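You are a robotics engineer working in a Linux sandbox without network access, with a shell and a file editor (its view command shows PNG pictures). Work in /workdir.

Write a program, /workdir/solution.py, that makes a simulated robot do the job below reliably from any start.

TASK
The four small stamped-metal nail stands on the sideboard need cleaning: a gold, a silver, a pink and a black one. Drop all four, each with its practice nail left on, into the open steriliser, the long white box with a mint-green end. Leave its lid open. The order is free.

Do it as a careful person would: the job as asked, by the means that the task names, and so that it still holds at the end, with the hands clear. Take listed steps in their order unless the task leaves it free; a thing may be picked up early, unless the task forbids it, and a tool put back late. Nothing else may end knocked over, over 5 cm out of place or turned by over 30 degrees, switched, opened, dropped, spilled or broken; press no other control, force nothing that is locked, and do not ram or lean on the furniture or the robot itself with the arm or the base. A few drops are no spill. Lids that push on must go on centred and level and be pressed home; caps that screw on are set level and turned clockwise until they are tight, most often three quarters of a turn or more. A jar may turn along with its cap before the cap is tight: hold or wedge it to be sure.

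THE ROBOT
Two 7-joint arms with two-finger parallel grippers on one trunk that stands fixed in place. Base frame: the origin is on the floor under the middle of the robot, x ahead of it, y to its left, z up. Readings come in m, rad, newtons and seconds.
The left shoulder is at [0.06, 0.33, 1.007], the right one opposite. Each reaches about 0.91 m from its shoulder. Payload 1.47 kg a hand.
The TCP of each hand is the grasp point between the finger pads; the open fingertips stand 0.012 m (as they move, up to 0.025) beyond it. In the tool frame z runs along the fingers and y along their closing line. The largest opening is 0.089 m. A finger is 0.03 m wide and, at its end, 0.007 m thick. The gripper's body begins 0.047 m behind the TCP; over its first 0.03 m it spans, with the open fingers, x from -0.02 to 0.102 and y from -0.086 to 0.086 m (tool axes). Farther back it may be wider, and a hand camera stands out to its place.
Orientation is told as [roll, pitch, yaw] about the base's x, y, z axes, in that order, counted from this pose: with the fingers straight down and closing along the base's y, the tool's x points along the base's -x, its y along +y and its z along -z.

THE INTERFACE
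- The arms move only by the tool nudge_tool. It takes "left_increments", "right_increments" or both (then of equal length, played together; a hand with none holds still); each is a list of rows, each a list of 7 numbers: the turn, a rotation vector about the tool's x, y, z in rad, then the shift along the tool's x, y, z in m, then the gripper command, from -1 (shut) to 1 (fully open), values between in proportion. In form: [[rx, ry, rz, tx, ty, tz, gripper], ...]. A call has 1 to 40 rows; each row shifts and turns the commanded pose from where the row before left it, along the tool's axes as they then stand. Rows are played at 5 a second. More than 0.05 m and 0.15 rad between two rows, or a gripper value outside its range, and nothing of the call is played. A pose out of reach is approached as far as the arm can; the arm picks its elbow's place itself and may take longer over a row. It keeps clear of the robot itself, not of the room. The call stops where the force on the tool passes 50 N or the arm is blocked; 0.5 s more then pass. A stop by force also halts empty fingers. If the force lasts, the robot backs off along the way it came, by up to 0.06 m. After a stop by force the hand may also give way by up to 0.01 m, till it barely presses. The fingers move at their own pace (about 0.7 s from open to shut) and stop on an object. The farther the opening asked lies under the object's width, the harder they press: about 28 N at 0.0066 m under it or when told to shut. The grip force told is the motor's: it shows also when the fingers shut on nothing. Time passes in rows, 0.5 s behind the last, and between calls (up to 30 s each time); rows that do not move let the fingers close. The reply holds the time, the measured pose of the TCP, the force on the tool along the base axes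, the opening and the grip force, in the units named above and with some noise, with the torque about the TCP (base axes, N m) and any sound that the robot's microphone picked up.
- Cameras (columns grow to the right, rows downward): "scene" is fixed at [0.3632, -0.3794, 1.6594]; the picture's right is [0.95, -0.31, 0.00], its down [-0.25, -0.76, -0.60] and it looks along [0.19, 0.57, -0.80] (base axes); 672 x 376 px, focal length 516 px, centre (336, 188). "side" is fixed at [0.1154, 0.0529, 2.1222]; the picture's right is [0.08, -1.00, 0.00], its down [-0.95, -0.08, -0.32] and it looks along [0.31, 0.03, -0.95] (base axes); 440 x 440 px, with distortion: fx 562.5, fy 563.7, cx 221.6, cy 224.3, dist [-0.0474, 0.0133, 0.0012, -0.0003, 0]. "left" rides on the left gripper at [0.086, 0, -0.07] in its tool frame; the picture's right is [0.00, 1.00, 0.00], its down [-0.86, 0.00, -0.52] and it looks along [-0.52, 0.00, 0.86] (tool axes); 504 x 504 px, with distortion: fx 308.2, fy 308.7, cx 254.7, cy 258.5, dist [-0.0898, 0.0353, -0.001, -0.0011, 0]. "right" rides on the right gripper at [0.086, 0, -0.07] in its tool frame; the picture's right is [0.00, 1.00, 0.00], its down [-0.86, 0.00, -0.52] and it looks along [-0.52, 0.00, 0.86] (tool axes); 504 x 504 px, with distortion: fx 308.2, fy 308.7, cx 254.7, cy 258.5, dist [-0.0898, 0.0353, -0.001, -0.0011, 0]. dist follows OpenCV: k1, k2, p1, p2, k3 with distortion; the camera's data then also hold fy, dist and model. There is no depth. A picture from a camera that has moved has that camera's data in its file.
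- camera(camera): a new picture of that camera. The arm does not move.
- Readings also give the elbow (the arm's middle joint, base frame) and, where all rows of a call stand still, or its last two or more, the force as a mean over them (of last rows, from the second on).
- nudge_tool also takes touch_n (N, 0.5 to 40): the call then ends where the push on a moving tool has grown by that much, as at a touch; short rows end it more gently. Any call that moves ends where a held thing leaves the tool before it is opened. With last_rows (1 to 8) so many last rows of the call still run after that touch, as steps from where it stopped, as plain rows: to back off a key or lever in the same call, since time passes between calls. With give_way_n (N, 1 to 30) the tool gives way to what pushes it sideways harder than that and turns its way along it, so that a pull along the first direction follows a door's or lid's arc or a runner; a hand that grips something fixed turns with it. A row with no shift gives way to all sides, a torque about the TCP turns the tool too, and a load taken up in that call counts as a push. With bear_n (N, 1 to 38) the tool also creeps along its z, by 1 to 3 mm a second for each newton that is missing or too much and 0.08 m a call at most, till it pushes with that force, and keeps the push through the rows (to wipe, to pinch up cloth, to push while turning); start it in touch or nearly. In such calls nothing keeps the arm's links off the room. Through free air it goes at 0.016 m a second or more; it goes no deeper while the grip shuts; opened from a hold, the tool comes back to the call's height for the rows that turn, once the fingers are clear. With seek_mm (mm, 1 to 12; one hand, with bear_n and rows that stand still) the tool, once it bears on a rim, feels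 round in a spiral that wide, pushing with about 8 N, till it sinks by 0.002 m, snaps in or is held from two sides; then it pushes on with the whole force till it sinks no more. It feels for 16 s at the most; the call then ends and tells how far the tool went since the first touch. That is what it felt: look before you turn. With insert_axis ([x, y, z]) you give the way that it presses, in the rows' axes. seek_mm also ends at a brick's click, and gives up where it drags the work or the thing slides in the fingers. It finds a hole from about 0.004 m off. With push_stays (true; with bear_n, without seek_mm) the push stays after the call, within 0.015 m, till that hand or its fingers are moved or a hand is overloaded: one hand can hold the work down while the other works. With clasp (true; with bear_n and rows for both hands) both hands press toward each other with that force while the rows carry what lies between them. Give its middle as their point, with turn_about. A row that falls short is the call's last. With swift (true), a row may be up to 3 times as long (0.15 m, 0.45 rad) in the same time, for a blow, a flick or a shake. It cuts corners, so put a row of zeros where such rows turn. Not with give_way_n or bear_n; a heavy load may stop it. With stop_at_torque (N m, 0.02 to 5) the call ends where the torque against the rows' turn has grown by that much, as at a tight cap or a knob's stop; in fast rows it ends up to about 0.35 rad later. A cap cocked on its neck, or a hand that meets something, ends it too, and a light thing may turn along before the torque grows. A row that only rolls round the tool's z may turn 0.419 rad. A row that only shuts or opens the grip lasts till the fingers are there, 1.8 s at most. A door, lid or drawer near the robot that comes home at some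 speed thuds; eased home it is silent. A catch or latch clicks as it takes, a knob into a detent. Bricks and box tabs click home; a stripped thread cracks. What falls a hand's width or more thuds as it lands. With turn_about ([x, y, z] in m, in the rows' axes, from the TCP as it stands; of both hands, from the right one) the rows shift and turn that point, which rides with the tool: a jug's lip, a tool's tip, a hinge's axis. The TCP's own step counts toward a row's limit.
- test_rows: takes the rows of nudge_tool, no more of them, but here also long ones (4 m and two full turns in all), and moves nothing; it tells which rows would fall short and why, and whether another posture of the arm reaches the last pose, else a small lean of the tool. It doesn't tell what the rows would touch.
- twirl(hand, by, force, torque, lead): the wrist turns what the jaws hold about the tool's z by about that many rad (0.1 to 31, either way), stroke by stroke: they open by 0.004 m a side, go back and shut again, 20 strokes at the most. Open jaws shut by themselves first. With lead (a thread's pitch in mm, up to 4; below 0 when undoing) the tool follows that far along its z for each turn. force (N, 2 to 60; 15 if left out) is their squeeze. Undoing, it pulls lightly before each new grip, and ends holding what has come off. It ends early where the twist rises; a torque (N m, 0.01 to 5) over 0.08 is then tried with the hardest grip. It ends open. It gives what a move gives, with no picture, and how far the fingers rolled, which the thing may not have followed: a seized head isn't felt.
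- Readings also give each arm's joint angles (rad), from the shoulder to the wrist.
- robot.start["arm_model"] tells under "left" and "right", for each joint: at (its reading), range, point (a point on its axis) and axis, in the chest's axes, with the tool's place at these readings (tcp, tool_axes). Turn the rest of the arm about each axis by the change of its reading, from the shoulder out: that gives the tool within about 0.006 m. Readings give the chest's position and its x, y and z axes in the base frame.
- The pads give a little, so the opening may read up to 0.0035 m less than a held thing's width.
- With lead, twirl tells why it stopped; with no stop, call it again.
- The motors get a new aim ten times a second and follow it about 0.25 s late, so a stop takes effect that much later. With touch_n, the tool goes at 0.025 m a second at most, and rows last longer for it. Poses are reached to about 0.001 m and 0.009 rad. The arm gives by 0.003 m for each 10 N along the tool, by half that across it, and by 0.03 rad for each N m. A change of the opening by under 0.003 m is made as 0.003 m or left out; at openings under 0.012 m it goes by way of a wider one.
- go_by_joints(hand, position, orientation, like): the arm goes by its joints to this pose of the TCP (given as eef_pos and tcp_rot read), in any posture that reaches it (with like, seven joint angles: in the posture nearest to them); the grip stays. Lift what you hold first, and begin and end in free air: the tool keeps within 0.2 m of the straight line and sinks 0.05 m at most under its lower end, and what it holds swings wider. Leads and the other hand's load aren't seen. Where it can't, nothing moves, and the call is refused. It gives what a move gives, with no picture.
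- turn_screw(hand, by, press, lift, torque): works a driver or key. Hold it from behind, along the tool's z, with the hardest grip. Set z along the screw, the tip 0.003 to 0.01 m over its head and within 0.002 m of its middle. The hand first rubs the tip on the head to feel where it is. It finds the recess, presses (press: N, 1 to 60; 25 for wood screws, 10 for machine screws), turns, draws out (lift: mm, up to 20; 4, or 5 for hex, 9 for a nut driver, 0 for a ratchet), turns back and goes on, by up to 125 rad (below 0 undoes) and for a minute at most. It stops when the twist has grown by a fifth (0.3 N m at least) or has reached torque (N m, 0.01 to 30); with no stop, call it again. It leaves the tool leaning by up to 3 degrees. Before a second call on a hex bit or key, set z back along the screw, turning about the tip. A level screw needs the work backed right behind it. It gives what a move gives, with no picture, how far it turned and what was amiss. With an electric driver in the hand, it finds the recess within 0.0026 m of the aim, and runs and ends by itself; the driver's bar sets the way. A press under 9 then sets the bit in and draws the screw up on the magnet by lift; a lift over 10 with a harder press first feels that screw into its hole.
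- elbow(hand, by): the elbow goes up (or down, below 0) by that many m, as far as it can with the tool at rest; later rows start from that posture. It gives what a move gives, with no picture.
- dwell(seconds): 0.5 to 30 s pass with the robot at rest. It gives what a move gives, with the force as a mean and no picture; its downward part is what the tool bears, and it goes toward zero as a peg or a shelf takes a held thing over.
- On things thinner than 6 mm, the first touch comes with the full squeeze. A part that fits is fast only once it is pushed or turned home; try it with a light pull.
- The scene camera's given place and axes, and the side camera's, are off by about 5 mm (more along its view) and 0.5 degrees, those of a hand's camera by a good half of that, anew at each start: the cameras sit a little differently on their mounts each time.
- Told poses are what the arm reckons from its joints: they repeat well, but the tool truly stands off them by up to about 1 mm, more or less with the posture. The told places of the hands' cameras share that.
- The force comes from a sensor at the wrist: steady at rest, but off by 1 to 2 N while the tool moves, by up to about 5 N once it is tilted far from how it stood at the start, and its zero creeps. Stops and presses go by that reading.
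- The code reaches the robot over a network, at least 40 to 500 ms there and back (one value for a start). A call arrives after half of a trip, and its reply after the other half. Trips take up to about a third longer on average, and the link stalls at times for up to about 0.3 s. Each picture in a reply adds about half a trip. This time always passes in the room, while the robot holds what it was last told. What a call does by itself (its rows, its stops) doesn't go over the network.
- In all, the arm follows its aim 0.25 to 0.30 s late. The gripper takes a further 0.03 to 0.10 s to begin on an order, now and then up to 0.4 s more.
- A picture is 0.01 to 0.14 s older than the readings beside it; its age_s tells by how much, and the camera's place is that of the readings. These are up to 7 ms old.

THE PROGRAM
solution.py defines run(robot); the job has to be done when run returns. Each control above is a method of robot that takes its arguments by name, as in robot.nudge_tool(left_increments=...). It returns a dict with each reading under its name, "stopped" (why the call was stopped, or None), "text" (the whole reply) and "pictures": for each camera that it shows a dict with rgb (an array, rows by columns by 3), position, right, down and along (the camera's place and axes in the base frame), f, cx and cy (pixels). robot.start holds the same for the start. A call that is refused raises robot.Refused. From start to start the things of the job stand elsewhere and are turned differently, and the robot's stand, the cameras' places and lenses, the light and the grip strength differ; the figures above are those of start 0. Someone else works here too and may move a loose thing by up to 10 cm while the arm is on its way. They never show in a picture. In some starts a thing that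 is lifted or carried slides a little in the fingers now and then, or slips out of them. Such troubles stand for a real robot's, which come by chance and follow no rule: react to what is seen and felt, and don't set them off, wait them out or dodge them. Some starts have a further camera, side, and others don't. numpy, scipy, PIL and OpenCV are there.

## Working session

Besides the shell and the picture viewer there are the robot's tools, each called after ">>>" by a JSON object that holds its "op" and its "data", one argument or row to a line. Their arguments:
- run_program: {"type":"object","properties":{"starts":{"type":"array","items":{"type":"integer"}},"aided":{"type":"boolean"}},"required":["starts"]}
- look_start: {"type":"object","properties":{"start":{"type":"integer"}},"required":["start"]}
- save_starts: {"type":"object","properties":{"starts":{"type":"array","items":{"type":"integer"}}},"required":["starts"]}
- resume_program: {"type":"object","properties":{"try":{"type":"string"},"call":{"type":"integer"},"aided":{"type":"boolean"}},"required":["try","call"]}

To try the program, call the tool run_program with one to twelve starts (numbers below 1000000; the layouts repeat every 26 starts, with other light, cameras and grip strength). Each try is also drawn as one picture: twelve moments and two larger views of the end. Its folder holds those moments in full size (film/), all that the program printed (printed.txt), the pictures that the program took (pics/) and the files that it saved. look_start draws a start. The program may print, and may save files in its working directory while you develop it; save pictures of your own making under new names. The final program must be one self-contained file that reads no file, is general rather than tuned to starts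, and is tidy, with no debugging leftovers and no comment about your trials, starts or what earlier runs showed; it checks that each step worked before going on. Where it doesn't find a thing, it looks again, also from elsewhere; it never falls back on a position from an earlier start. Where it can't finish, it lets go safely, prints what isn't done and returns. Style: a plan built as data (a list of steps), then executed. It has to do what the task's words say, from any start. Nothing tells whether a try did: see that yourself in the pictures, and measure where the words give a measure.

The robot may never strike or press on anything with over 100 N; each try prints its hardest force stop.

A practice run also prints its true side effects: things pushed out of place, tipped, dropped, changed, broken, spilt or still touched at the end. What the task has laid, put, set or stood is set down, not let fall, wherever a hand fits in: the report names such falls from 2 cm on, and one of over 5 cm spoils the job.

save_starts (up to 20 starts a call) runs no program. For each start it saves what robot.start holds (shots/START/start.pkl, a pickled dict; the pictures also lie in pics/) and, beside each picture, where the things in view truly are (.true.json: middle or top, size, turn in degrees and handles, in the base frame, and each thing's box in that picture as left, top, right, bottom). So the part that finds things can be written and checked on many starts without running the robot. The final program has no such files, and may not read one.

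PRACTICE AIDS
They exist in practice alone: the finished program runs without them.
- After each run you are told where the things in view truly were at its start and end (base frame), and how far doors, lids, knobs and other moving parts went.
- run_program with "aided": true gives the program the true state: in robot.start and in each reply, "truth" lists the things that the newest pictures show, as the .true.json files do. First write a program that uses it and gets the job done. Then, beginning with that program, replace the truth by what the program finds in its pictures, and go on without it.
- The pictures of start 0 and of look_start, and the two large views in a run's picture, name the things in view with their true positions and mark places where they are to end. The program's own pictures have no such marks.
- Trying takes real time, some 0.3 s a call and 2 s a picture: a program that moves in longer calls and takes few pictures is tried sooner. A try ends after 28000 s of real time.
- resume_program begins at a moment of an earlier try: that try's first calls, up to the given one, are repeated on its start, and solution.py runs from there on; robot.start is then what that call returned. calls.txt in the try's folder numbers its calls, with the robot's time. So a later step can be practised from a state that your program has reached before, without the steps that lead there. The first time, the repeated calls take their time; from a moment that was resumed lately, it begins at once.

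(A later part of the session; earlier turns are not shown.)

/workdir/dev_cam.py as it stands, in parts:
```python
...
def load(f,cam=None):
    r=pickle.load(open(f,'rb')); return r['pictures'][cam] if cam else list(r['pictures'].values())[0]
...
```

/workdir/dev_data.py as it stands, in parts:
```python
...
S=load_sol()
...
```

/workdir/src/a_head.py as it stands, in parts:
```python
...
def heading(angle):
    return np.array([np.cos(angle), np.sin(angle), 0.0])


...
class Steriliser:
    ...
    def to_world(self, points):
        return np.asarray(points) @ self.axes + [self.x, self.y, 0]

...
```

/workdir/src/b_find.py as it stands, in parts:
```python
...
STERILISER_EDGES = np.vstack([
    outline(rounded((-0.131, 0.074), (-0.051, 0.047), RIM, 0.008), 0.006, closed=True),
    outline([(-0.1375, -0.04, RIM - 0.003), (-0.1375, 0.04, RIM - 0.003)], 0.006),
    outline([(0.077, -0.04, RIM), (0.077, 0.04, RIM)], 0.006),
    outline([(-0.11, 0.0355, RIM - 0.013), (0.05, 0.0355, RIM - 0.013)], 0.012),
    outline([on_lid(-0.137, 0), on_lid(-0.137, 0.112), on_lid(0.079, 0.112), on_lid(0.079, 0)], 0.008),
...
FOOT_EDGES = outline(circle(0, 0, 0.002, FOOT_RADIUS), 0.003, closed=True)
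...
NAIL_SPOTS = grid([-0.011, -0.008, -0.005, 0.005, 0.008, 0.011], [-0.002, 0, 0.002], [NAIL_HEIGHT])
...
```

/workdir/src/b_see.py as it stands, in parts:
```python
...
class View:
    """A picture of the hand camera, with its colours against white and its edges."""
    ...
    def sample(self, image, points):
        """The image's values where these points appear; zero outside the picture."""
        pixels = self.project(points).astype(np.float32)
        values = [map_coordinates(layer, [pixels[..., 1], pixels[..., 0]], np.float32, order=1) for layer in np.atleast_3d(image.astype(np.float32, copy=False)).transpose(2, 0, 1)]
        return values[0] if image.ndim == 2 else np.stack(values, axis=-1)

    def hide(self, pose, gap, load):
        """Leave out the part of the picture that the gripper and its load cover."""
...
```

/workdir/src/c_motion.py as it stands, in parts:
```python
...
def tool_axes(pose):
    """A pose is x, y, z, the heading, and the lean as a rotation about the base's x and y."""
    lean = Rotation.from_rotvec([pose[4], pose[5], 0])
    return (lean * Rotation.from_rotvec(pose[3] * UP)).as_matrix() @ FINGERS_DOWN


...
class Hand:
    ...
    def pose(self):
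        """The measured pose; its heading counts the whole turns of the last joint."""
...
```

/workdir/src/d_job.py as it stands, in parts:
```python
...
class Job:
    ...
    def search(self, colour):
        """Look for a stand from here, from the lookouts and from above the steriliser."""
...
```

View /workdir/runs/009_start6/film.png

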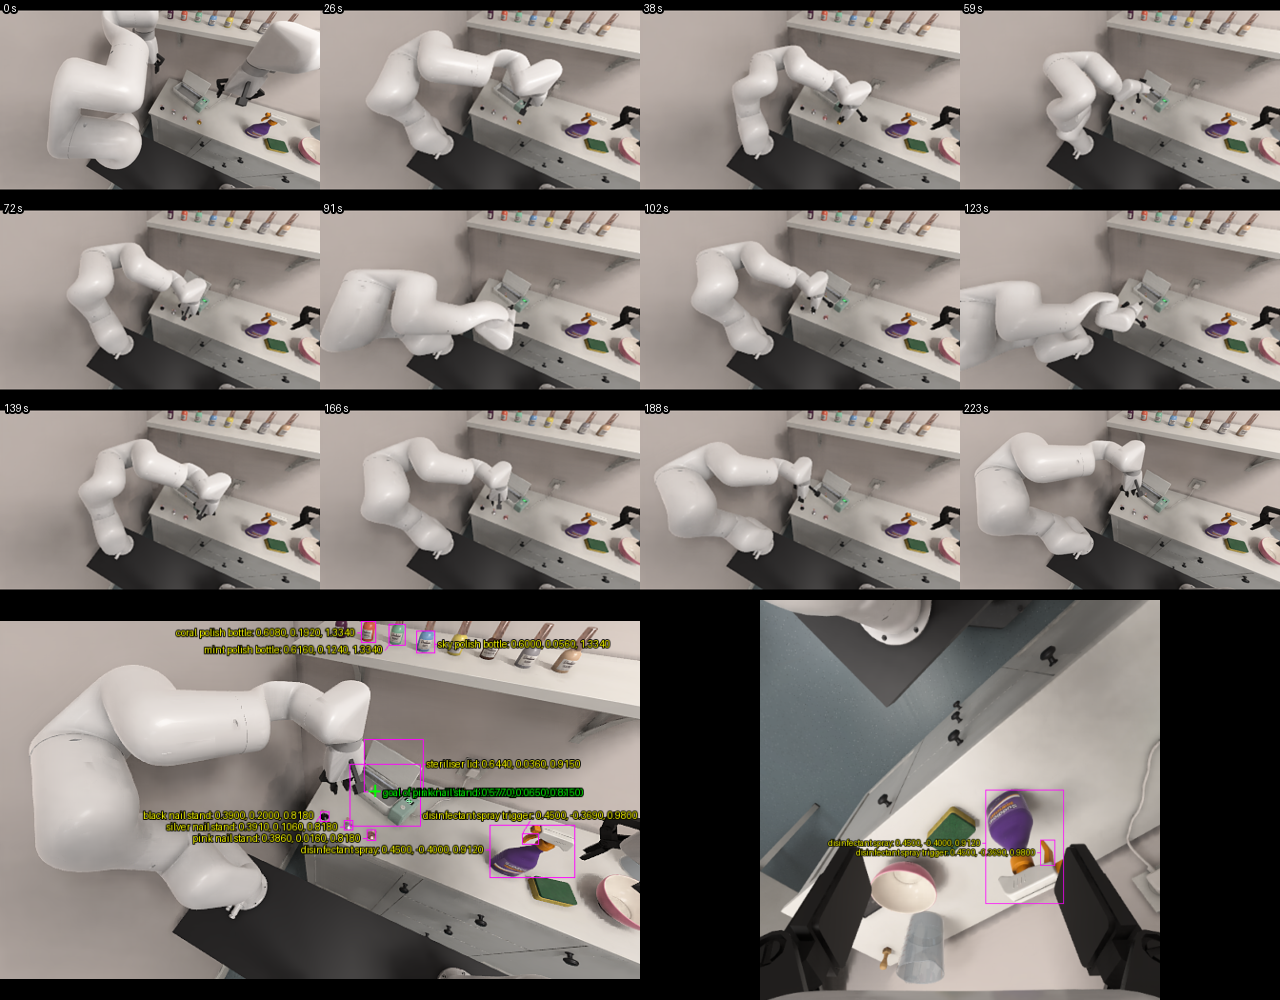

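```bash
cd /workdir; python - <<'E'
import pickle,numpy as np
d=pickle.load(open('shots/6/start.pkl','rb')); m=d['arm_model']['left']
for k,v in m.items(): print(k,np.round(np.array(v,float),3).tolist())
E
cat > dev_wall.py <<'E'
import re,glob,sys,numpy as np
from scipy.spatial.transform import Rotation as Rot
SH=np.array([0.06,0.33,1.007])
def rows(run):
    L=open(run+'/log.txt').read(); g=re.search(r'(gold|silver|black)\[ *([-\d.e]+) +([-\d.e]+)',L)
    y0=float(g[3])-{'gold':0,'silver':0.19,'black':0.28}[g[1]]; wall=0.535+np.round((y0+0.03)/0.05)*0.05
    for l in L.splitlines():
        if 'elb' not in l: continue
        a=[np.array(eval(x)) for x in re.findall(r'\[[-\d., e]+\]',l)[:4]]; p,r,_,e=a
        z=Rot.from_euler('xyz',r).apply([0,0,-1]); w=p-0.247*z; n=np.cross(e-SH,w-e); n/=np.linalg.norm(n)
        f=(w-e)/np.linalg.norm(w-e); u=(e-SH)/np.linalg.norm(e-SH)
        yield dict(t=l.split()[0],p=p,r=r,e=e,n=n,f=f,u=u,wall=wall,blocked='blocked' in l,run=run)
if __name__=='__main__':
    for run in sorted(glob.glob('runs/009*')):
        for x in rows(run):
            if x['blocked']: print(run[-7:],x['t'],'gap to wall',round(x['wall']-x['e'][1],3),'n',x['n'].round(2),'f',x['f'].round(2),'u',x['u'].round(2))
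E
python dev_wall.py
```

```text
at [-1.008, -0.76, 0.658, 1.927, 0.451, 1.832, 2.768]
range [[-3.054, 3.054], [-2.025, 2.059], [-3.054, 3.054], [-0.052, 3.159], [-3.054, 3.054], [-1.658, 3.107], [-3.054, 3.054]]
point [[0.06, 0.33, 0.0], [0.06, 0.33, 0.0], [-0.048, 0.159, 0.212], [-0.004, 0.168, 0.241], [0.299, 0.25, 0.397], [0.299, 0.25, 0.397], [0.37, 0.278, 0.3]]
axis [[0.0, 0.0, -1.0], [-0.846, 0.533, 0.0], [0.367, 0.583, -0.725], [-0.433, 0.797, 0.421], [-0.9, -0.353, -0.258], [-0.365, 0.931, 0.0], [-0.0, 0.0, 1.0]]
slides [0.0, 0.0, 0.0, 0.0, 0.0, 0.0, 0.0]
tcp [0.37, 0.278, 0.15]
tool_axes [[-1.0, 0.0, -0.0], [0.0, 1.0, 0.0], [0.0, 0.0, -1.0]]
_start1 95.6 gap to wall 0.114 n [0.74 0.56 0.38] f [ 0.67 -0.68 -0.3 ] u [-0.6   0.31  0.74]
_start1 99.5 gap to wall 0.126 n [0.7  0.6  0.39] f [ 0.71 -0.64 -0.28] u [-0.63  0.27  0.73]
_start1 105.0 gap to wall 0.128 n [0.7  0.69 0.18] f [ 0.71 -0.65 -0.28] u [-0.47  0.26  0.84]
_start1 108.6 gap to wall 0.129 n [0.64 0.76 0.11] f [ 0.76 -0.59 -0.27] u [-0.45  0.26  0.85]
_start3 101.4 gap to wall 0.125 n [0.74 0.64 0.2 ] f [ 0.67 -0.65 -0.36] u [-0.34  0.1   0.93]
_start3 105.7 gap to wall 0.128 n [0.64 0.75 0.14] f [ 0.75 -0.58 -0.32] u [-0.31  0.09  0.95]
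_start3 111.5 gap to wall 0.129 n [0.62 0.78 0.08] f [ 0.76 -0.57 -0.3 ] u [-0.24  0.09  0.97]
_start3 115.0 gap to wall 0.13 n [0.57 0.82 0.09] f [ 0.8  -0.52 -0.29] u [-0.26  0.08  0.96]
_start3 125.0 gap to wall 0.116 n [0.64 0.76 0.05] f [ 0.76 -0.64 -0.06] u [-0.23  0.13  0.96]
_start6 14.1 gap to wall 0.135 n [0.48 0.87 0.1 ] f [ 0.87 -0.48  0.1 ] u [-0.33  0.07  0.94]
_start6 18.4 gap to wall 0.133 n [0.44 0.89 0.11] f [ 0.89 -0.45  0.07] u [-0.39  0.07  0.92]
_start6 121.3 gap to wall 0.106 n [0.78 0.49 0.4 ] f [ 0.62 -0.7  -0.36] u [-0.53  0.16  0.83]
_start6 124.8 gap to wall 0.114 n [0.75 0.52 0.42] f [ 0.66 -0.67 -0.34] u [-0.55  0.14  0.82]
_start6 130.2 gap to wall 0.118 n [0.73 0.56 0.39] f [ 0.68 -0.66 -0.32] u [-0.54  0.12  0.83]
_start6 133.6 gap to wall 0.119 n [0.7  0.6  0.38] f [ 0.71 -0.63 -0.31] u [-0.55  0.12  0.83]
_start6 144.3 gap to wall 0.116 n [0.64 0.77 0.06] f [ 0.77 -0.63 -0.06] u [-0.24  0.13  0.96]
```

```bash
cd /workdir; cat > dev_margin.py <<'E'
import sys,glob,numpy as np
from dev_wall import rows
for run in sorted(glob.glob(f'runs/{sys.argv[1]}')):
    R=list(rows(run)); m=[(x['wall']-x['e'][1]-0.078-0.065*x['n'][1]) for x in R]; o=np.argsort(m)[:int(sys.argv[2])]
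    print(run[5:],'wall',round(R[0]['wall'],3),' | '.join(f"{m[i]*1000:.0f}mm t{R[i]['t']} {R[i]['p'].round(2)}" for i in o))
E
python dev_margin.py '00[678]*' 4; python - <<'E'
import sys; sys.path.insert(0,'/workdir')
from dev_wall import rows
for x in rows('runs/008_start32'):
    m=x['wall']-x['e'][1]-0.078-0.065*x['n'][1]
    if m<0.045: print(x['t'],x['p'].round(3),x['r'].round(2),x['e'],x['n'].round(2),round(m*1000))
E
```

```text
006_start0 wall 0.535 61mm t14.3 [0.39 0.1  1.08] | 62mm t16.2 [0.39 0.1  1.08] | 71mm t11.7 [0.4  0.14 1.08] | 72mm t133.9 [0.49 0.25 0.93]
007_start11 wall 0.535 -3mm t3.0 [0.32 0.22 1.16] | 29mm t7.4 [0.4  0.12 1.08] | 29mm t8.9 [0.4  0.12 1.08] | 29mm t5.1 [0.4  0.12 1.08]
007_start15 wall 0.535 5mm t3.1 [0.31 0.25 1.15] | 40mm t150.8 [0.4  0.12 1.08] | 42mm t9.8 [0.4  0.12 1.08] | 42mm t8.2 [0.4  0.12 1.08]
007_start18 wall 0.535 52mm t135.0 [0.38 0.25 0.93] | 52mm t149.4 [0.38 0.25 0.93] | 54mm t18.1 [0.4  0.12 1.08] | 55mm t16.6 [0.4  0.12 1.08]
007_start19 wall 0.585 58mm t154.2 [0.4  0.12 1.08] | 68mm t14.5 [0.4  0.12 1.08] | 68mm t16.8 [0.4  0.12 1.08] | 68mm t129.6 [0.44 0.3  0.93]
007_start2 wall 0.535 1mm t2.9 [0.37 0.28 1.12] | 32mm t8.8 [0.4  0.12 1.08] | 32mm t5.1 [0.4  0.12 1.08] | 32mm t7.3 [0.4  0.12 1.08]
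007_start4 wall 0.585 67mm t154.1 [0.4  0.12 1.08] | 69mm t14.8 [0.4  0.12 1.08] | 69mm t17.1 [0.4  0.12 1.08] | 69mm t18.6 [0.4  0.12 1.08]
007_start5 wall 0.535 9mm t2.8 [0.32 0.22 1.18] | 34mm t5.2 [0.4  0.12 1.08] | 34mm t8.2 [0.4  0.12 1.08] | 35mm t9.9 [0.4  0.12 1.08]
008_start26 wall 0.535 10mm t2.9 [0.33 0.2  1.18] | 28mm t7.8 [0.4  0.12 1.08] | 28mm t9.4 [0.4  0.12 1.08] | 28mm t5.1 [0.4  0.12 1.08]
008_start27 wall 0.535 3mm t3.0 [0.38 0.27 1.1 ] | 27mm t8.7 [0.4  0.12 1.08] | 28mm t7.3 [0.4  0.12 1.08] | 29mm t5.1 [0.4  0.12 1.08]
008_start29 wall 0.485 -6mm t17.5 [0.4  0.12 1.08] | -5mm t14.8 [0.4  0.12 1.08] | -5mm t19.2 [0.4  0.12 1.08] | 17mm t11.8 [0.41 0.16 1.09]
008_start32 wall 0.485 -1mm t3.1 [0.32 0.22 1.15] | 17mm t10.7 [0.4  0.12 1.08] | 18mm t5.5 [0.4  0.12 1.08] | 18mm t8.9 [0.4  0.12 1.08]
3.1 [0.324 0.221 1.147] [ 0. -0.  0.] [-0.0641  0.3461  1.277 ] [0.29 0.96 0.07] -1
5.5 [0.4  0.12 1.08] [ 0.  -0.3 -0. ] [-0.0401  0.333   1.2878] [0.49 0.86 0.16] 18
8.9 [0.4  0.12 1.08] [ 0.  -0.3 -0. ] [-0.04    0.3329  1.287 ] [0.49 0.86 0.16] 18
10.7 [0.4  0.12 1.08] [-0.01 -0.3   0.  ] [-0.0412  0.334   1.2869] [0.48 0.86 0.16] 17
15.1 [0.381 0.121 0.93 ] [ 0.01 -0.    0.  ] [0.0289 0.318  1.303 ] [0.51 0.85 0.09] 34
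101.2 [0.39  0.11  0.929] [0.   0.   1.57] [0.0379 0.3081 1.3031] [0.51 0.85 0.1 ] 43
115.4 [0.39  0.108 0.929] [0.   0.   1.57] [0.0399 0.308  1.303 ] [0.52 0.85 0.1 ] 44
143.3 [0.39  0.197 0.929] [-0.    0.    1.56] [1.000e-03 3.170e-01 1.299e+00] [0.32 0.94 0.11] 29
146.6 [0.39  0.198 0.885] [-0.   -0.    1.57] [0.025  0.315  1.3021] [0.34 0.93 0.09] 31
149.8 [0.39  0.198 0.873] [0.01 0.   1.57] [0.0351 0.3139 1.3031] [0.35 0.94 0.08] 32
152.6 [0.39  0.198 0.839] [-0.    0.    1.56] [0.057  0.313  1.3039] [0.36 0.93 0.06] 33
154.9 [0.39  0.198 0.839] [-0.    0.    1.56] [0.057  0.313  1.3039] [0.36 0.93 0.06] 33
157.3 [0.391 0.197 0.93 ] [-0.    0.    1.56] [1.100e-03 3.141e-01 1.298e+00] [0.32 0.94 0.12] 32
187.3 [0.38  0.149 0.93 ] [0.  0.  0.8] [0.0151 0.3208 1.301 ] [0.45 0.89 0.1 ] 28
189.5 [0.38  0.151 1.02 ] [0.   0.   0.81] [-0.007   0.328   1.2969] [0.42 0.9  0.1 ] 20
```

```bash
cd /workdir; cat > dev_look.py <<'E'
from dev_data import *
import itertools,json
SH=np.array([0.06,0.33,1.007])
def arm(pose):
    z=S.tool_axes(pose)[:,2]; w=pose[:3]-0.247*z; r=w-SH; r=r-z*(r@z); w=w-0.076*r/np.linalg.norm(r)
    d=w-SH; D=np.linalg.norm(d); out=np.hypot(*d[:2]); el=np.arctan2(d[2],out)+np.arccos(np.clip((0.297**2+D*D-0.3505**2)/(2*0.297*D),-1,1))
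    b=np.arctan2(d[1],d[0]); ey=0.33+0.297*np.cos(el)*np.sin(b)
    return (0.485-ey-0.078-0.065*np.cos(b))*1000,w
def mk(x,y,z,yaw,pitch): return np.array([x,y,z,yaw,*(pitch*S.heading(yaw-np.pi/2)[:2])])
def view_at(pose):
    A=S.tool_axes(pose); pic=dict(right=A@[0,1,0],down=A@[-0.857,0,-0.515],along=A@[-0.515,0,0.857],position=pose[:3]+A@[0.086,0,-0.07],f=308,cx=252,cy=252,dist=[-0.09,0.035,0,0,0],rgb=np.full((504,504,3),128))
    global V
    try: V
    except NameError: V=S.View(pic,np.zeros(3)); V.free[:]=1; V.hide(pose,0.016,None); V.free[478:]=0; V.free[:6]=0; V.free[:,:6]=0; V.free[:,-6:]=0
    V.axes=np.array([pic['right'],pic['down'],pic['along']]); V.eye=pic['position']; return V
LAY=[]
for s in range(20):
    T={}
    for f in glob.glob(f'shots/{s}/**/*.true.json',recursive=True):
        j=json.load(open(f)); j=j if isinstance(j,list) else j.get('things',j)
        for t in j: T[t['name']]=t
    g=[(c,T[c+' nail stand']['centre']) for c in S.COLOURS if c+' nail stand' in T]; b=T['tool steriliser']
    off={'gold':(0,0),'pink':(-.01,.1),'silver':(0,.19),'black':(0,.28)}; o=np.array(g[0][1][:2])-off[g[0][0]]
    LAY.append((np.array([[*(o+v),0.8] for v in off.values()]),S.Steriliser(*b['centre'][:2],np.radians(b['yaw']))))
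def rate(l):
    p=mk(*l); v=view_at(p); ns=[];bs=[]
    for st,b in LAY:
        pts=st[:,None]+np.vstack([S.FOOT_EDGES[::4,0],S.NAIL_SPOTS[::4]]); ns.append(((v.sample(v.free,pts).min(1)>0.5)&(np.linalg.norm((st-v.eye)[:,:2],axis=1)<1.75*(v.eye[2]-0.8))).sum())
        bs.append(v.sample(v.free,b.to_world(S.STERILISER_EDGES[::3,0])).mean())
    return np.mean(ns),np.min(ns),np.mean(bs),np.min(bs)
if __name__=='__main__':
    for l in S.LOOKOUTS+[(0.39,0.2,0.93,1.57,0),(0.38,0.12,0.93,0,0),(0.38,0.0,0.93,0,0),(0.38,0.15,1.02,0.8,0),(0.42,0.05,1.0,0.8,0),(0.32,0.2,0.93,0,0),(0.44,0.2,0.93,0,0)]: print(l,'margin',round(arm(mk(*l))[0]),'wrist',arm(mk(*l))[1].round(2),np.round(rate(l),2))
    R=[]
    for l in itertools.product([0.36,0.40,0.43],[-0.1,-0.05,0,0.05,0.1],[1.03,1.06,1.09,1.12],[0,0.3,0.6,0.9],[0,0.1,0.2,0.3]):
        m,w=arm(mk(*l)); top=mk(*l)[:3]-0.247*S.tool_axes(mk(*l))[:,2]
        if m>=20 and top[0]<0.42: R.append((l,round(m),np.round(rate(l),2)))
    for r in sorted(R,key=lambda r:-(r[2][0]/4+r[2][2]+r[2][3]))[:14]: print(r)
E
OMP_NUM_THREADS=1 python dev_look.py
```

```text
(0.4, 0.12, 1.08, 0.0, 0.3) margin -27 wrist [0.26 0.16 1.3 ] [4.   4.   0.72 0.49]
(0.37, 0.24, 1.04, 0.35, 0.3) margin -54 wrist [0.23 0.24 1.26] [2.7  2.   0.63 0.43]
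(0.38, -0.06, 1.04, -0.2, 0.3) margin 66 wrist [0.26 0.01 1.26] [2.3  2.   0.68 0.51]
(0.32, 0.12, 1.02, 0.05, 0.0) margin -31 wrist [0.26 0.17 1.27] [3.   2.   0.16 0.08]
(0.4, 0.02, 1.04, 0.8, 0.1) margin 56 wrist [0.33 0.05 1.29] [3.6  2.   0.58 0.37]
(0.39, 0.2, 0.93, 1.57, 0) margin -2 wrist [0.32 0.23 1.18] [1.85 1.   0.01 0.  ]
(0.38, 0.12, 0.93, 0, 0) margin 12 wrist [0.32 0.16 1.18] [2.75 1.   0.06 0.  ]
(0.38, 0.0, 0.93, 0, 0) margin 71 wrist [0.33 0.05 1.18] [1.7  1.   0.05 0.  ]
(0.38, 0.15, 1.02, 0.8, 0) margin -8 wrist [0.31 0.19 1.27] [2.75 2.   0.36 0.17]
(0.42, 0.05, 1.0, 0.8, 0) margin 47 wrist [0.36 0.1  1.25] [3.4  2.   0.43 0.24]
(0.32, 0.2, 0.93, 0, 0) margin -35 wrist [0.25 0.23 1.18] [1.05 0.   0.02 0.  ]
(0.44, 0.2, 0.93, 0, 0) margin 15 wrist [0.37 0.22 1.18] [2.35 2.   0.13 0.02]
((0.36, 0, 1.12, 0.9, 0.3), 82, array([3.9 , 3.  , 0.88, 0.67]))
((0.43, 0.05, 1.12, 0.9, 0.3), 70, array([3.25, 2.  , 0.92, 0.78]))
((0.43, 0, 1.12, 0.9, 0.3), 106, array([3.6 , 3.  , 0.88, 0.73]))
((0.4, 0, 1.12, 0, 0.3), 39, array([3.65, 3.  , 0.89, 0.7 ]))
((0.43, 0, 1.12, 0.3, 0.3), 68, array([3.65, 2.  , 0.86, 0.73]))
((0.43, 0.05, 1.12, 0.9, 0.2), 63, array([3.6 , 3.  , 0.87, 0.72]))
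((0.4, 0, 1.12, 0.9, 0.3), 95, array([3.75, 3.  , 0.87, 0.67]))
((0.36, 0.05, 1.12, 0.9, 0.3), 43, array([3.6 , 3.  , 0.86, 0.7 ]))
((0.36, 0.05, 1.12, 0.9, 0.2), 35, array([3.85, 3.  , 0.83, 0.66]))
((0.4, 0.05, 1.12, 0.9, 0.3), 58, array([3.25, 2.  , 0.9 , 0.74]))
((0.43, 0.05, 1.12, 0.3, 0.3), 35, array([3.5 , 2.  , 0.86, 0.71]))
((0.4, -0.05, 1.12, 0.9, 0.3), 137, array([4.  , 4.  , 0.79, 0.65]))
((0.4, 0.05, 1.09, 0.9, 0.3), 55, array([3.55, 3.  , 0.85, 0.7 ]))
((0.43, 0.05, 1.12, 0.6, 0.3), 52, array([3.3 , 2.  , 0.88, 0.73]))
```

```bash
cd /workdir; python - <<'E'
import glob,numpy as np
from dev_wall import rows
for run in sorted(glob.glob('runs/00[6-8]*')):
    R=list(rows(run)); print(run[5:],' '.join(f"{x['n'][2]:.2f}" for x in R[:3]+R[6::7]))
E
grep -n "elbow" runs/00[2-5]*/calls.txt | head
```

```text
006_start0 0.34 0.12 0.08 -0.08 -0.23 -0.01 -0.19 -0.04 -0.15 -0.01 -0.23
007_start11 -0.07 0.02 0.02 -0.02 -0.03 0.01 0.01 0.02 0.03 -0.02 0.08
007_start15 -0.03 0.07 0.07 -0.05 -0.02 0.01 -0.00 0.02 -0.03 0.00 0.00
007_start18 0.40 0.17 0.12 -0.08 -0.23 -0.06 -0.14 -0.15 -0.00 -0.18 0.00 -0.26 -0.22
007_start19 0.35 0.03 -0.02 0.00 0.05 0.11 0.06 -0.06 0.23 -0.13 0.23 -0.08
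007_start2 -0.12 0.03 0.03 -0.02 -0.04 -0.04 -0.07 0.01 0.02 0.02 0.18
007_start4 0.29 0.03 -0.02 0.00 0.07 0.00 0.09 -0.02 0.12 -0.07 0.26
007_start5 -0.04 0.04 0.04 -0.02 -0.12 -0.06 -0.13 -0.00 -0.08 0.01 -0.08
008_start26 -0.05 0.02 0.02 -0.00 -0.06 -0.04 -0.07 -0.00 -0.07 0.00 -0.05 0.05
008_start27 -0.12 0.02 0.02 -0.02 0.00 0.01 0.01 0.00 0.04 -0.03 0.09
008_start29 0.44 0.14 0.08 -0.08 -0.21 -0.08 -0.20 -0.01 -0.16 0.02 -0.27
008_start32 0.07 0.16 0.16 -0.17 -0.22 -0.04 -0.23 0.01 -0.21 0.06 -0.11
```

```bash
cd /workdir; cat > /tmp/t8.py <<'E'
import sys; sys.path.insert(0,'/workdir')
from dev_look import *
ys=np.arange(-0.05,0.36,0.05); print('      y',ys.round(2))
for z in (0.93,1.0,1.1):
    for x in (0.34,0.38,0.42,0.45): print(z,x,[round(arm(mk(x,y,z,0,0))[0]) for y in ys])
for s in range(20):
    d=pickle.load(open(f'shots/{s}/start.pkl','rb')); print(s,'x0',LAY[s][0][0][0].round(2),'wall',(LAY[s][0][0][1]+0.565).round(3),d['left_eef_pos'],d['left_elbow'],d['left_joint angles'][6],'box',np.round(LAY[s][1].place,2))
E
OMP_NUM_THREADS=1 python /tmp/t8.py
```

```text
      y [-0.05  0.    0.05  0.1   0.15  0.2   0.25  0.3   0.35]
0.93 0.34 [92, 57, 26, 0, -17, -24, -19, -2, 22]
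0.93 0.38 [103, 71, 43, 19, 3, -6, -5, 4, 18]
0.93 0.42 [114, 84, 57, 35, 19, 9, 6, 9, 15]
0.93 0.45 [122, 93, 67, 46, 29, 18, 12, 11, 13]
1.0 0.34 [78, 43, 13, -12, -27, -31, -22, -3, 23]
1.0 0.38 [91, 59, 30, 8, -7, -13, -9, 3, 19]
1.0 0.42 [104, 73, 47, 25, 10, 2, 2, 7, 16]
1.0 0.45 [114, 84, 58, 37, 21, 12, 9, 10, 14]
1.1 0.34 [78, 42, 11, -12, -26, -29, -21, -2, 22]
1.1 0.38 [92, 58, 29, 7, -7, -12, -8, 3, 18]
1.1 0.42 [107, 73, 46, 24, 9, 2, 2, 7, 16]
1.1 0.45 [118, 85, 57, 36, 20, 11, 8, 10, 14]
0 x0 0.49 wall 0.535 [0.445, 0.3593, 1.0873] [0.0472, 0.2172, 1.282] 2.737 box [ 0.68  0.04 -0.87]
1 x0 0.39 wall 0.535 [0.362, 0.2887, 1.1189] [-0.04, 0.398, 1.279] -2.852 box [ 0.64  0.14 -1.48]
2 x0 0.49 wall 0.535 [0.3657, 0.2833, 1.1192] [-0.0359, 0.3942, 1.2811] -2.85 box [ 0.7   0.15 -1.68]
3 x0 0.44 wall 0.485 [0.4121, 0.2106, 1.1485] [0.0208, 0.3471, 1.3022] -2.805 box [ 0.65  0.03 -1.24]
4 x0 0.44 wall 0.585 [0.3565, 0.3728, 1.1841] [0.0099, 0.2, 1.27] 2.62 box [ 0.62  0.2  -1.75]
5 x0 0.49 wall 0.535 [0.3241, 0.2195, 1.178] [-0.034, 0.3902, 1.283] -2.691 box [ 0.72  0.09 -1.41]
6 x0 0.39 wall 0.485 [0.3701, 0.278, 1.157] [-0.004, 0.1679, 1.2481] 2.768 box [ 0.57  0.04 -1.99]
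7 x0 0.39 wall 0.485 [0.4115, 0.2112, 1.1261] [0.014, 0.346, 1.3011] -2.815 box [ 0.62  0.08 -1.73]
8 x0 0.49 wall 0.585 [0.3544, 0.2971, 1.1547] [-0.0151, 0.169, 1.246] 2.726 box [ 0.7   0.19 -1.33]
9 x0 0.44 wall 0.535 [0.3324, 0.2071, 1.1492] [-0.0269, 0.401, 1.2831] -2.635 box [ 0.6   0.08 -1.8 ]
10 x0 0.44 wall 0.585 [0.3191, 0.3353, 1.1588] [-0.0431, 0.191, 1.2489] 2.705 box [ 0.67  0.17 -1.59]
11 x0 0.39 wall 0.535 [0.3219, 0.2236, 1.1613] [-0.039, 0.402, 1.2779] -2.669 box [ 0.61  0.14 -1.41]
12 x0 0.44 wall 0.485 [0.4243, 0.2995, 1.1399] [0.025, 0.2101, 1.277] 2.855 box [ 0.63  0.1  -1.92]
13 x0 0.44 wall 0.535 [0.3642, 0.285, 1.0845] [-0.043, 0.3971, 1.2778] -2.85 box [ 0.66  0.14 -0.8 ]
14 x0 0.49 wall 0.485 [0.4876, 0.3452, 1.1135] [0.0699, 0.2859, 1.3009] 2.972 box [ 0.7   0.08 -1.13]
15 x0 0.39 wall 0.535 [0.3056, 0.2452, 1.1533] [-0.069, 0.392, 1.2679] -2.761 box [ 0.53  0.13 -1.36]
16 x0 0.44 wall 0.535 [0.438, 0.3543, 1.1714] [0.073, 0.1999, 1.274] 2.662 box [ 0.65  0.13 -0.72]
17 x0 0.44 wall 0.485 [0.3882, 0.2535, 1.164] [-0.0101, 0.345, 1.296] -2.913 box [ 0.63  0.06 -1.41]
18 x0 0.44 wall 0.535 [0.4675, 0.3682, 1.1156] [0.082, 0.209, 1.278] 2.676 box [0.65 0.   0.12]
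19 x0 0.44 wall 0.585 [0.3565, 0.3517, 1.1392] [-0.007, 0.1799, 1.2551] 2.634 box [ 0.61  0.15 -2.25]
```

```bash
cd /workdir && ls && ls src && cat build.sh && cat src/a_head.py
```

```text
__pycache__
build.sh
dev_box.py
dev_cam.py
dev_data.py
dev_elb.py
dev_lib.py
dev_look.py
dev_margin.py
dev_mont.py
dev_p1.py
dev_p2.py
dev_p3.py
dev_p4.py
dev_show.py
dev_st.py
dev_tab.py
dev_tips.py
dev_views.py
dev_wall.py
pics
runs
shots
solution.py
src
start0
view
a_head.py
b_aided.py
b_find.py
b_see.py
c_motion.py
d_job.py
y_p5.py
z_log.py
cd /workdir/src
case $1 in
 final) cat a_head.py b_see.py b_find.py c_motion.py d_job.py > ../solution.py;;
 log) cat a_head.py b_see.py b_find.py c_motion.py d_job.py z_log.py > ../solution.py;;
 *) cat a_head.py b_see.py b_find.py c_motion.py d_job.py z_log.py $1 > ../solution.py;;
esac
python -m py_compile ../solution.py
"""Put the four nail stands, with their practice nails on, into the open steriliser.

The left hand does the work and finds everything with its own camera. It takes each stand from
above, with the pads along the stem and the nail, and sets it down on the steriliser's floor.
Lengths are in metres and angles in radians.
"""
from collections import namedtuple
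from dataclasses import dataclass
from itertools import product

import cv2
import numpy as np
from scipy.ndimage import map_coordinates
from scipy.spatial.transform import Rotation

Step = namedtuple("Step", "action arguments vital", defaults=((), False))

COLOURS = ("gold", "pink", "silver", "black")
FILL = [Step("put_in", (colour,)) for colour in COLOURS]
PLAN = [
    Step("park_right_hand"),
    Step("calibrate_camera"),
    Step("locate_steriliser", vital=True),
    *FILL,
    Step("take_stock"),
    *FILL,  # this round only fetches what the stock-taking has missed
    Step("withdraw"),
]

# The sideboard's top, and the heights of the TCP over it. The hand travels low, under the shelf.
TOP = 0.800
TRAVEL_Z = TOP + 0.130
HOVER_Z = TOP + 0.085
UP = np.array([0.0, 0.0, 1.0])
WORK_AREA = ((0.26, -0.45), (0.95, 0.55))

# Lookouts in front of the shelf: x, y, z, heading and upward pitch of the hand.
LOOKOUTS = [
    (0.40, 0.12, 1.08, 0.00, 0.30),
    (0.37, 0.24, 1.04, 0.35, 0.30),
    (0.38, -0.06, 1.04, -0.20, 0.30),
    (0.32, 0.12, 1.02, 0.05, 0.00),
    (0.40, 0.02, 1.04, 0.80, 0.10),
]
RIGHT_PARK = (0.26, -0.36, 1.16)
LEFT_PARK = (0.38, 0.15, 1.02, 0.8)

# A stand: its outline as (height, radius), and the outline of its nail as (along, half width).
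FOOT_RADIUS = 0.016
STAND_PROFILE = [(0.0, 0.016), (0.0035, 0.016), (0.010, 0.007), (0.015, 0.0042), (0.028, 0.0042),
                 (0.034, 0.005)]
NAIL_HEIGHT = 0.036
NAIL_PROFILE = [(-0.0148, 0.0), (-0.0135, 0.0035), (-0.0105, 0.0053), (-0.006, 0.0058), (0.0, 0.0058),
                (0.005, 0.0052), (0.010, 0.0036), (0.0148, 0.0)]

# The steriliser in its own frame: u runs toward the green end, v toward the lid.
FLOOR = TOP + 0.012
RIM = TOP + 0.062
PANEL = TOP + 0.067
CAVITY_U = (-0.131, 0.072)
CAVITY_V = (-0.048, 0.048)
CAVITY_MID = -0.0295
HINGE_V = 0.056
LID_LEAN = np.radians(15)
SLOTS = [(CAVITY_MID + du, -0.008) for du in (0.066, 0.022, -0.022, -0.066)]
STANDOFF = 0.09

# The arm and its gripper.
FINGERS_DOWN = np.diag([-1.0, 1.0, -1.0])
FULL_OPENING = 0.089
NARROW_OPENING = 0.016
RELEASE = 0.010
TIP = 0.0245
OPEN_TIP = np.array([0.015, 0.0497, 0.012])
WRIST_BACK, WRIST_ASIDE, WRIST_REACH = 0.247, 0.076, 0.630
WRIST_MARGIN = 0.45
TOUCH = 2.5
ENOUGH_ROOM = 0.006


class Setback(Exception):
    """A step did not work out as expected."""


def heading(angle):
    return np.array([np.cos(angle), np.sin(angle), 0.0])


def wrap(angle):
    return (angle + np.pi) % (2 * np.pi) - np.pi


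def grid(*axes):
    return np.array(list(product(*axes)), float)


def span(half, step):
    return np.arange(-round(half / step), round(half / step) + 1) * step


# ---------------------------------------------------------------- the things and their shapes

def block_distance(points, low, high):
    """Signed distance from points to a block with these two corners."""
    out = np.maximum(np.subtract(low, points), np.subtract(points, high))
    return np.linalg.norm(np.maximum(out, 0), axis=-1) + np.minimum(out.max(axis=-1), 0)


@dataclass
class Steriliser:
    x: float
    y: float
    yaw: float

    @property
    def place(self):
        return np.array([self.x, self.y, self.yaw])

    @property
    def facing(self):
        """The heading that looks across the opening at the lid."""
        return wrap(self.yaw + np.pi / 2 - 1) + 1

    @property
    def axes(self):
        return np.array([heading(self.yaw), heading(self.yaw + np.pi / 2), UP])

    def to_world(self, points):
        return np.asarray(points) @ self.axes + [self.x, self.y, 0]

    def to_local(self, points):
        return (np.asarray(points) - [self.x, self.y, 0]) @ self.axes.T

    def contains(self, points):
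        u, v, _ = self.to_local(points).T
        return (CAVITY_U[0] < u) & (u < CAVITY_U[1]) & (CAVITY_V[0] < v) & (v < CAVITY_V[1])

    def distance(self, points):
        """Distance from points to the walls, the green end, the lamp and the open lid."""
        p = self.to_local(points)
        shell = block_distance(p, (-0.1375, -0.055, 0), (0.08, 0.055, RIM))
        hollow = block_distance(p, (CAVITY_U[0], CAVITY_V[0], -1), (CAVITY_U[1], CAVITY_V[1], 2))
        green_end = block_distance(p, (0.079, -0.055, 0), (0.1375, 0.055, PANEL + 0.002))
        lamp = block_distance(p, (-0.122, 0.034, RIM - 0.022), (0.064, 0.05, RIM - 0.006))
        c, s = np.cos(LID_LEAN), np.sin(LID_LEAN)
        by_lid = (p - [0, HINGE_V, RIM]) @ np.array([[1, 0, 0], [0, c, s], [0, -s, c]])
        lid = block_distance(by_lid, (-0.139, 0, 0), (0.08, 0.008, 0.114))
        return np.min([np.maximum(shell, -hollow), green_end, lamp, lid], axis=0)


@dataclass
class Stand:
    colour: str
    foot: np.ndarray
    axis: np.ndarray
    angle: float
    score: float = 0.0

    @property
    def upright(self):
        return self.axis[2] > 0.8

    def moved(self, old, new):
        """The same stand after the steriliser that holds it went from one place to another."""
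        return Stand(self.colour, new.to_world(old.to_local(self.foot)), self.axis @ old.axes.T @ new.axes,
                     self.angle + new.yaw - old.yaw, self.score)

    def skin(self):
        """Points on the foot, the stem and the nail."""
        side = heading(self.angle + np.pi / 2)
        ahead = np.cross(side, self.axis)
        turn = np.linspace(0, 2 * np.pi, 12, endpoint=False)[:, None]
        ring = np.cos(turn) * ahead + np.sin(turn) * side
        body = [height * self.axis + radius * ring for height, radius in STAND_PROFILE]
        nail = [NAIL_HEIGHT * self.axis + along * ahead + half * np.outer([-1, 1], side)
                for along, half in NAIL_PROFILE]
        return self.foot + np.vstack(body + nail)

    def distance(self, points):
        p = points - self.foot
        height = p @ self.axis
        radius = np.linalg.norm(p - height[..., None] * self.axis, axis=-1)
        if not self.upright:
            return np.maximum(radius - FOOT_RADIUS, np.abs(height - 0.019) - 0.019)
        foot = np.maximum(radius - FOOT_RADIUS, height - 0.008)
        frame = np.array([heading(self.angle), heading(self.angle + np.pi / 2), UP])
        return np.minimum(foot, block_distance(p @ frame.T, (-0.015, -0.006, 0), (0.015, 0.006, 0.038)))


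def gripper_blocks(opening):
    """The gripper as blocks (low corner, high corner) in the tool frame; the fingers come first."""
    g = opening / 2
    tip = TIP - 0.0125 * (max(opening - 0.032, 0) / (FULL_OPENING - 0.032)) ** 1.6
    knuckle = 0.058 + 0.63 * g
    finger = [((-0.015, g, tip - 0.011), (0.015, g + 0.007, tip)),
              ((-0.015, g, tip - 0.040), (0.015, g + 0.014, tip - 0.011)),
              ((-0.015, g, tip - 0.050), (0.015, g + 0.021, tip - 0.040)),
              ((-0.015, min(g, 0.012), tip - 0.060), (0.015, (g + 0.021 + knuckle) / 2, tip - 0.050)),
              ((-0.015, min(g, 0.012), -0.060), (0.015, knuckle, tip - 0.060))]
    other = [((low[0], -high[1], low[2]), (high[0], -low[1], high[2])) for low, high in finger]
    body = [((-0.028, -0.054, -0.085), (0.028, 0.054, -0.047)),
            ((-0.037, -0.054, -0.150), (0.037, 0.054, -0.085)),
            ((-0.058, -0.020, -0.123), (-0.037, 0.020, -0.078)),
            ((0.068, -0.018, -0.095), (0.103, 0.018, -0.047))]
    return finger + other + body


def gripper_skin(opening):
    """Points on the edges of the gripper's blocks, in the tool frame."""
    points = []
    for low, high in gripper_blocks(opening):
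        cloud = grid(*(np.linspace(a, b, int((b - a) / 0.011) + 2) for a, b in zip(low, high)))
        on_faces = np.isclose(cloud, low) | np.isclose(cloud, high)
        points.append(cloud[on_faces.sum(axis=1) >= 2])
    return np.vstack(points)
```

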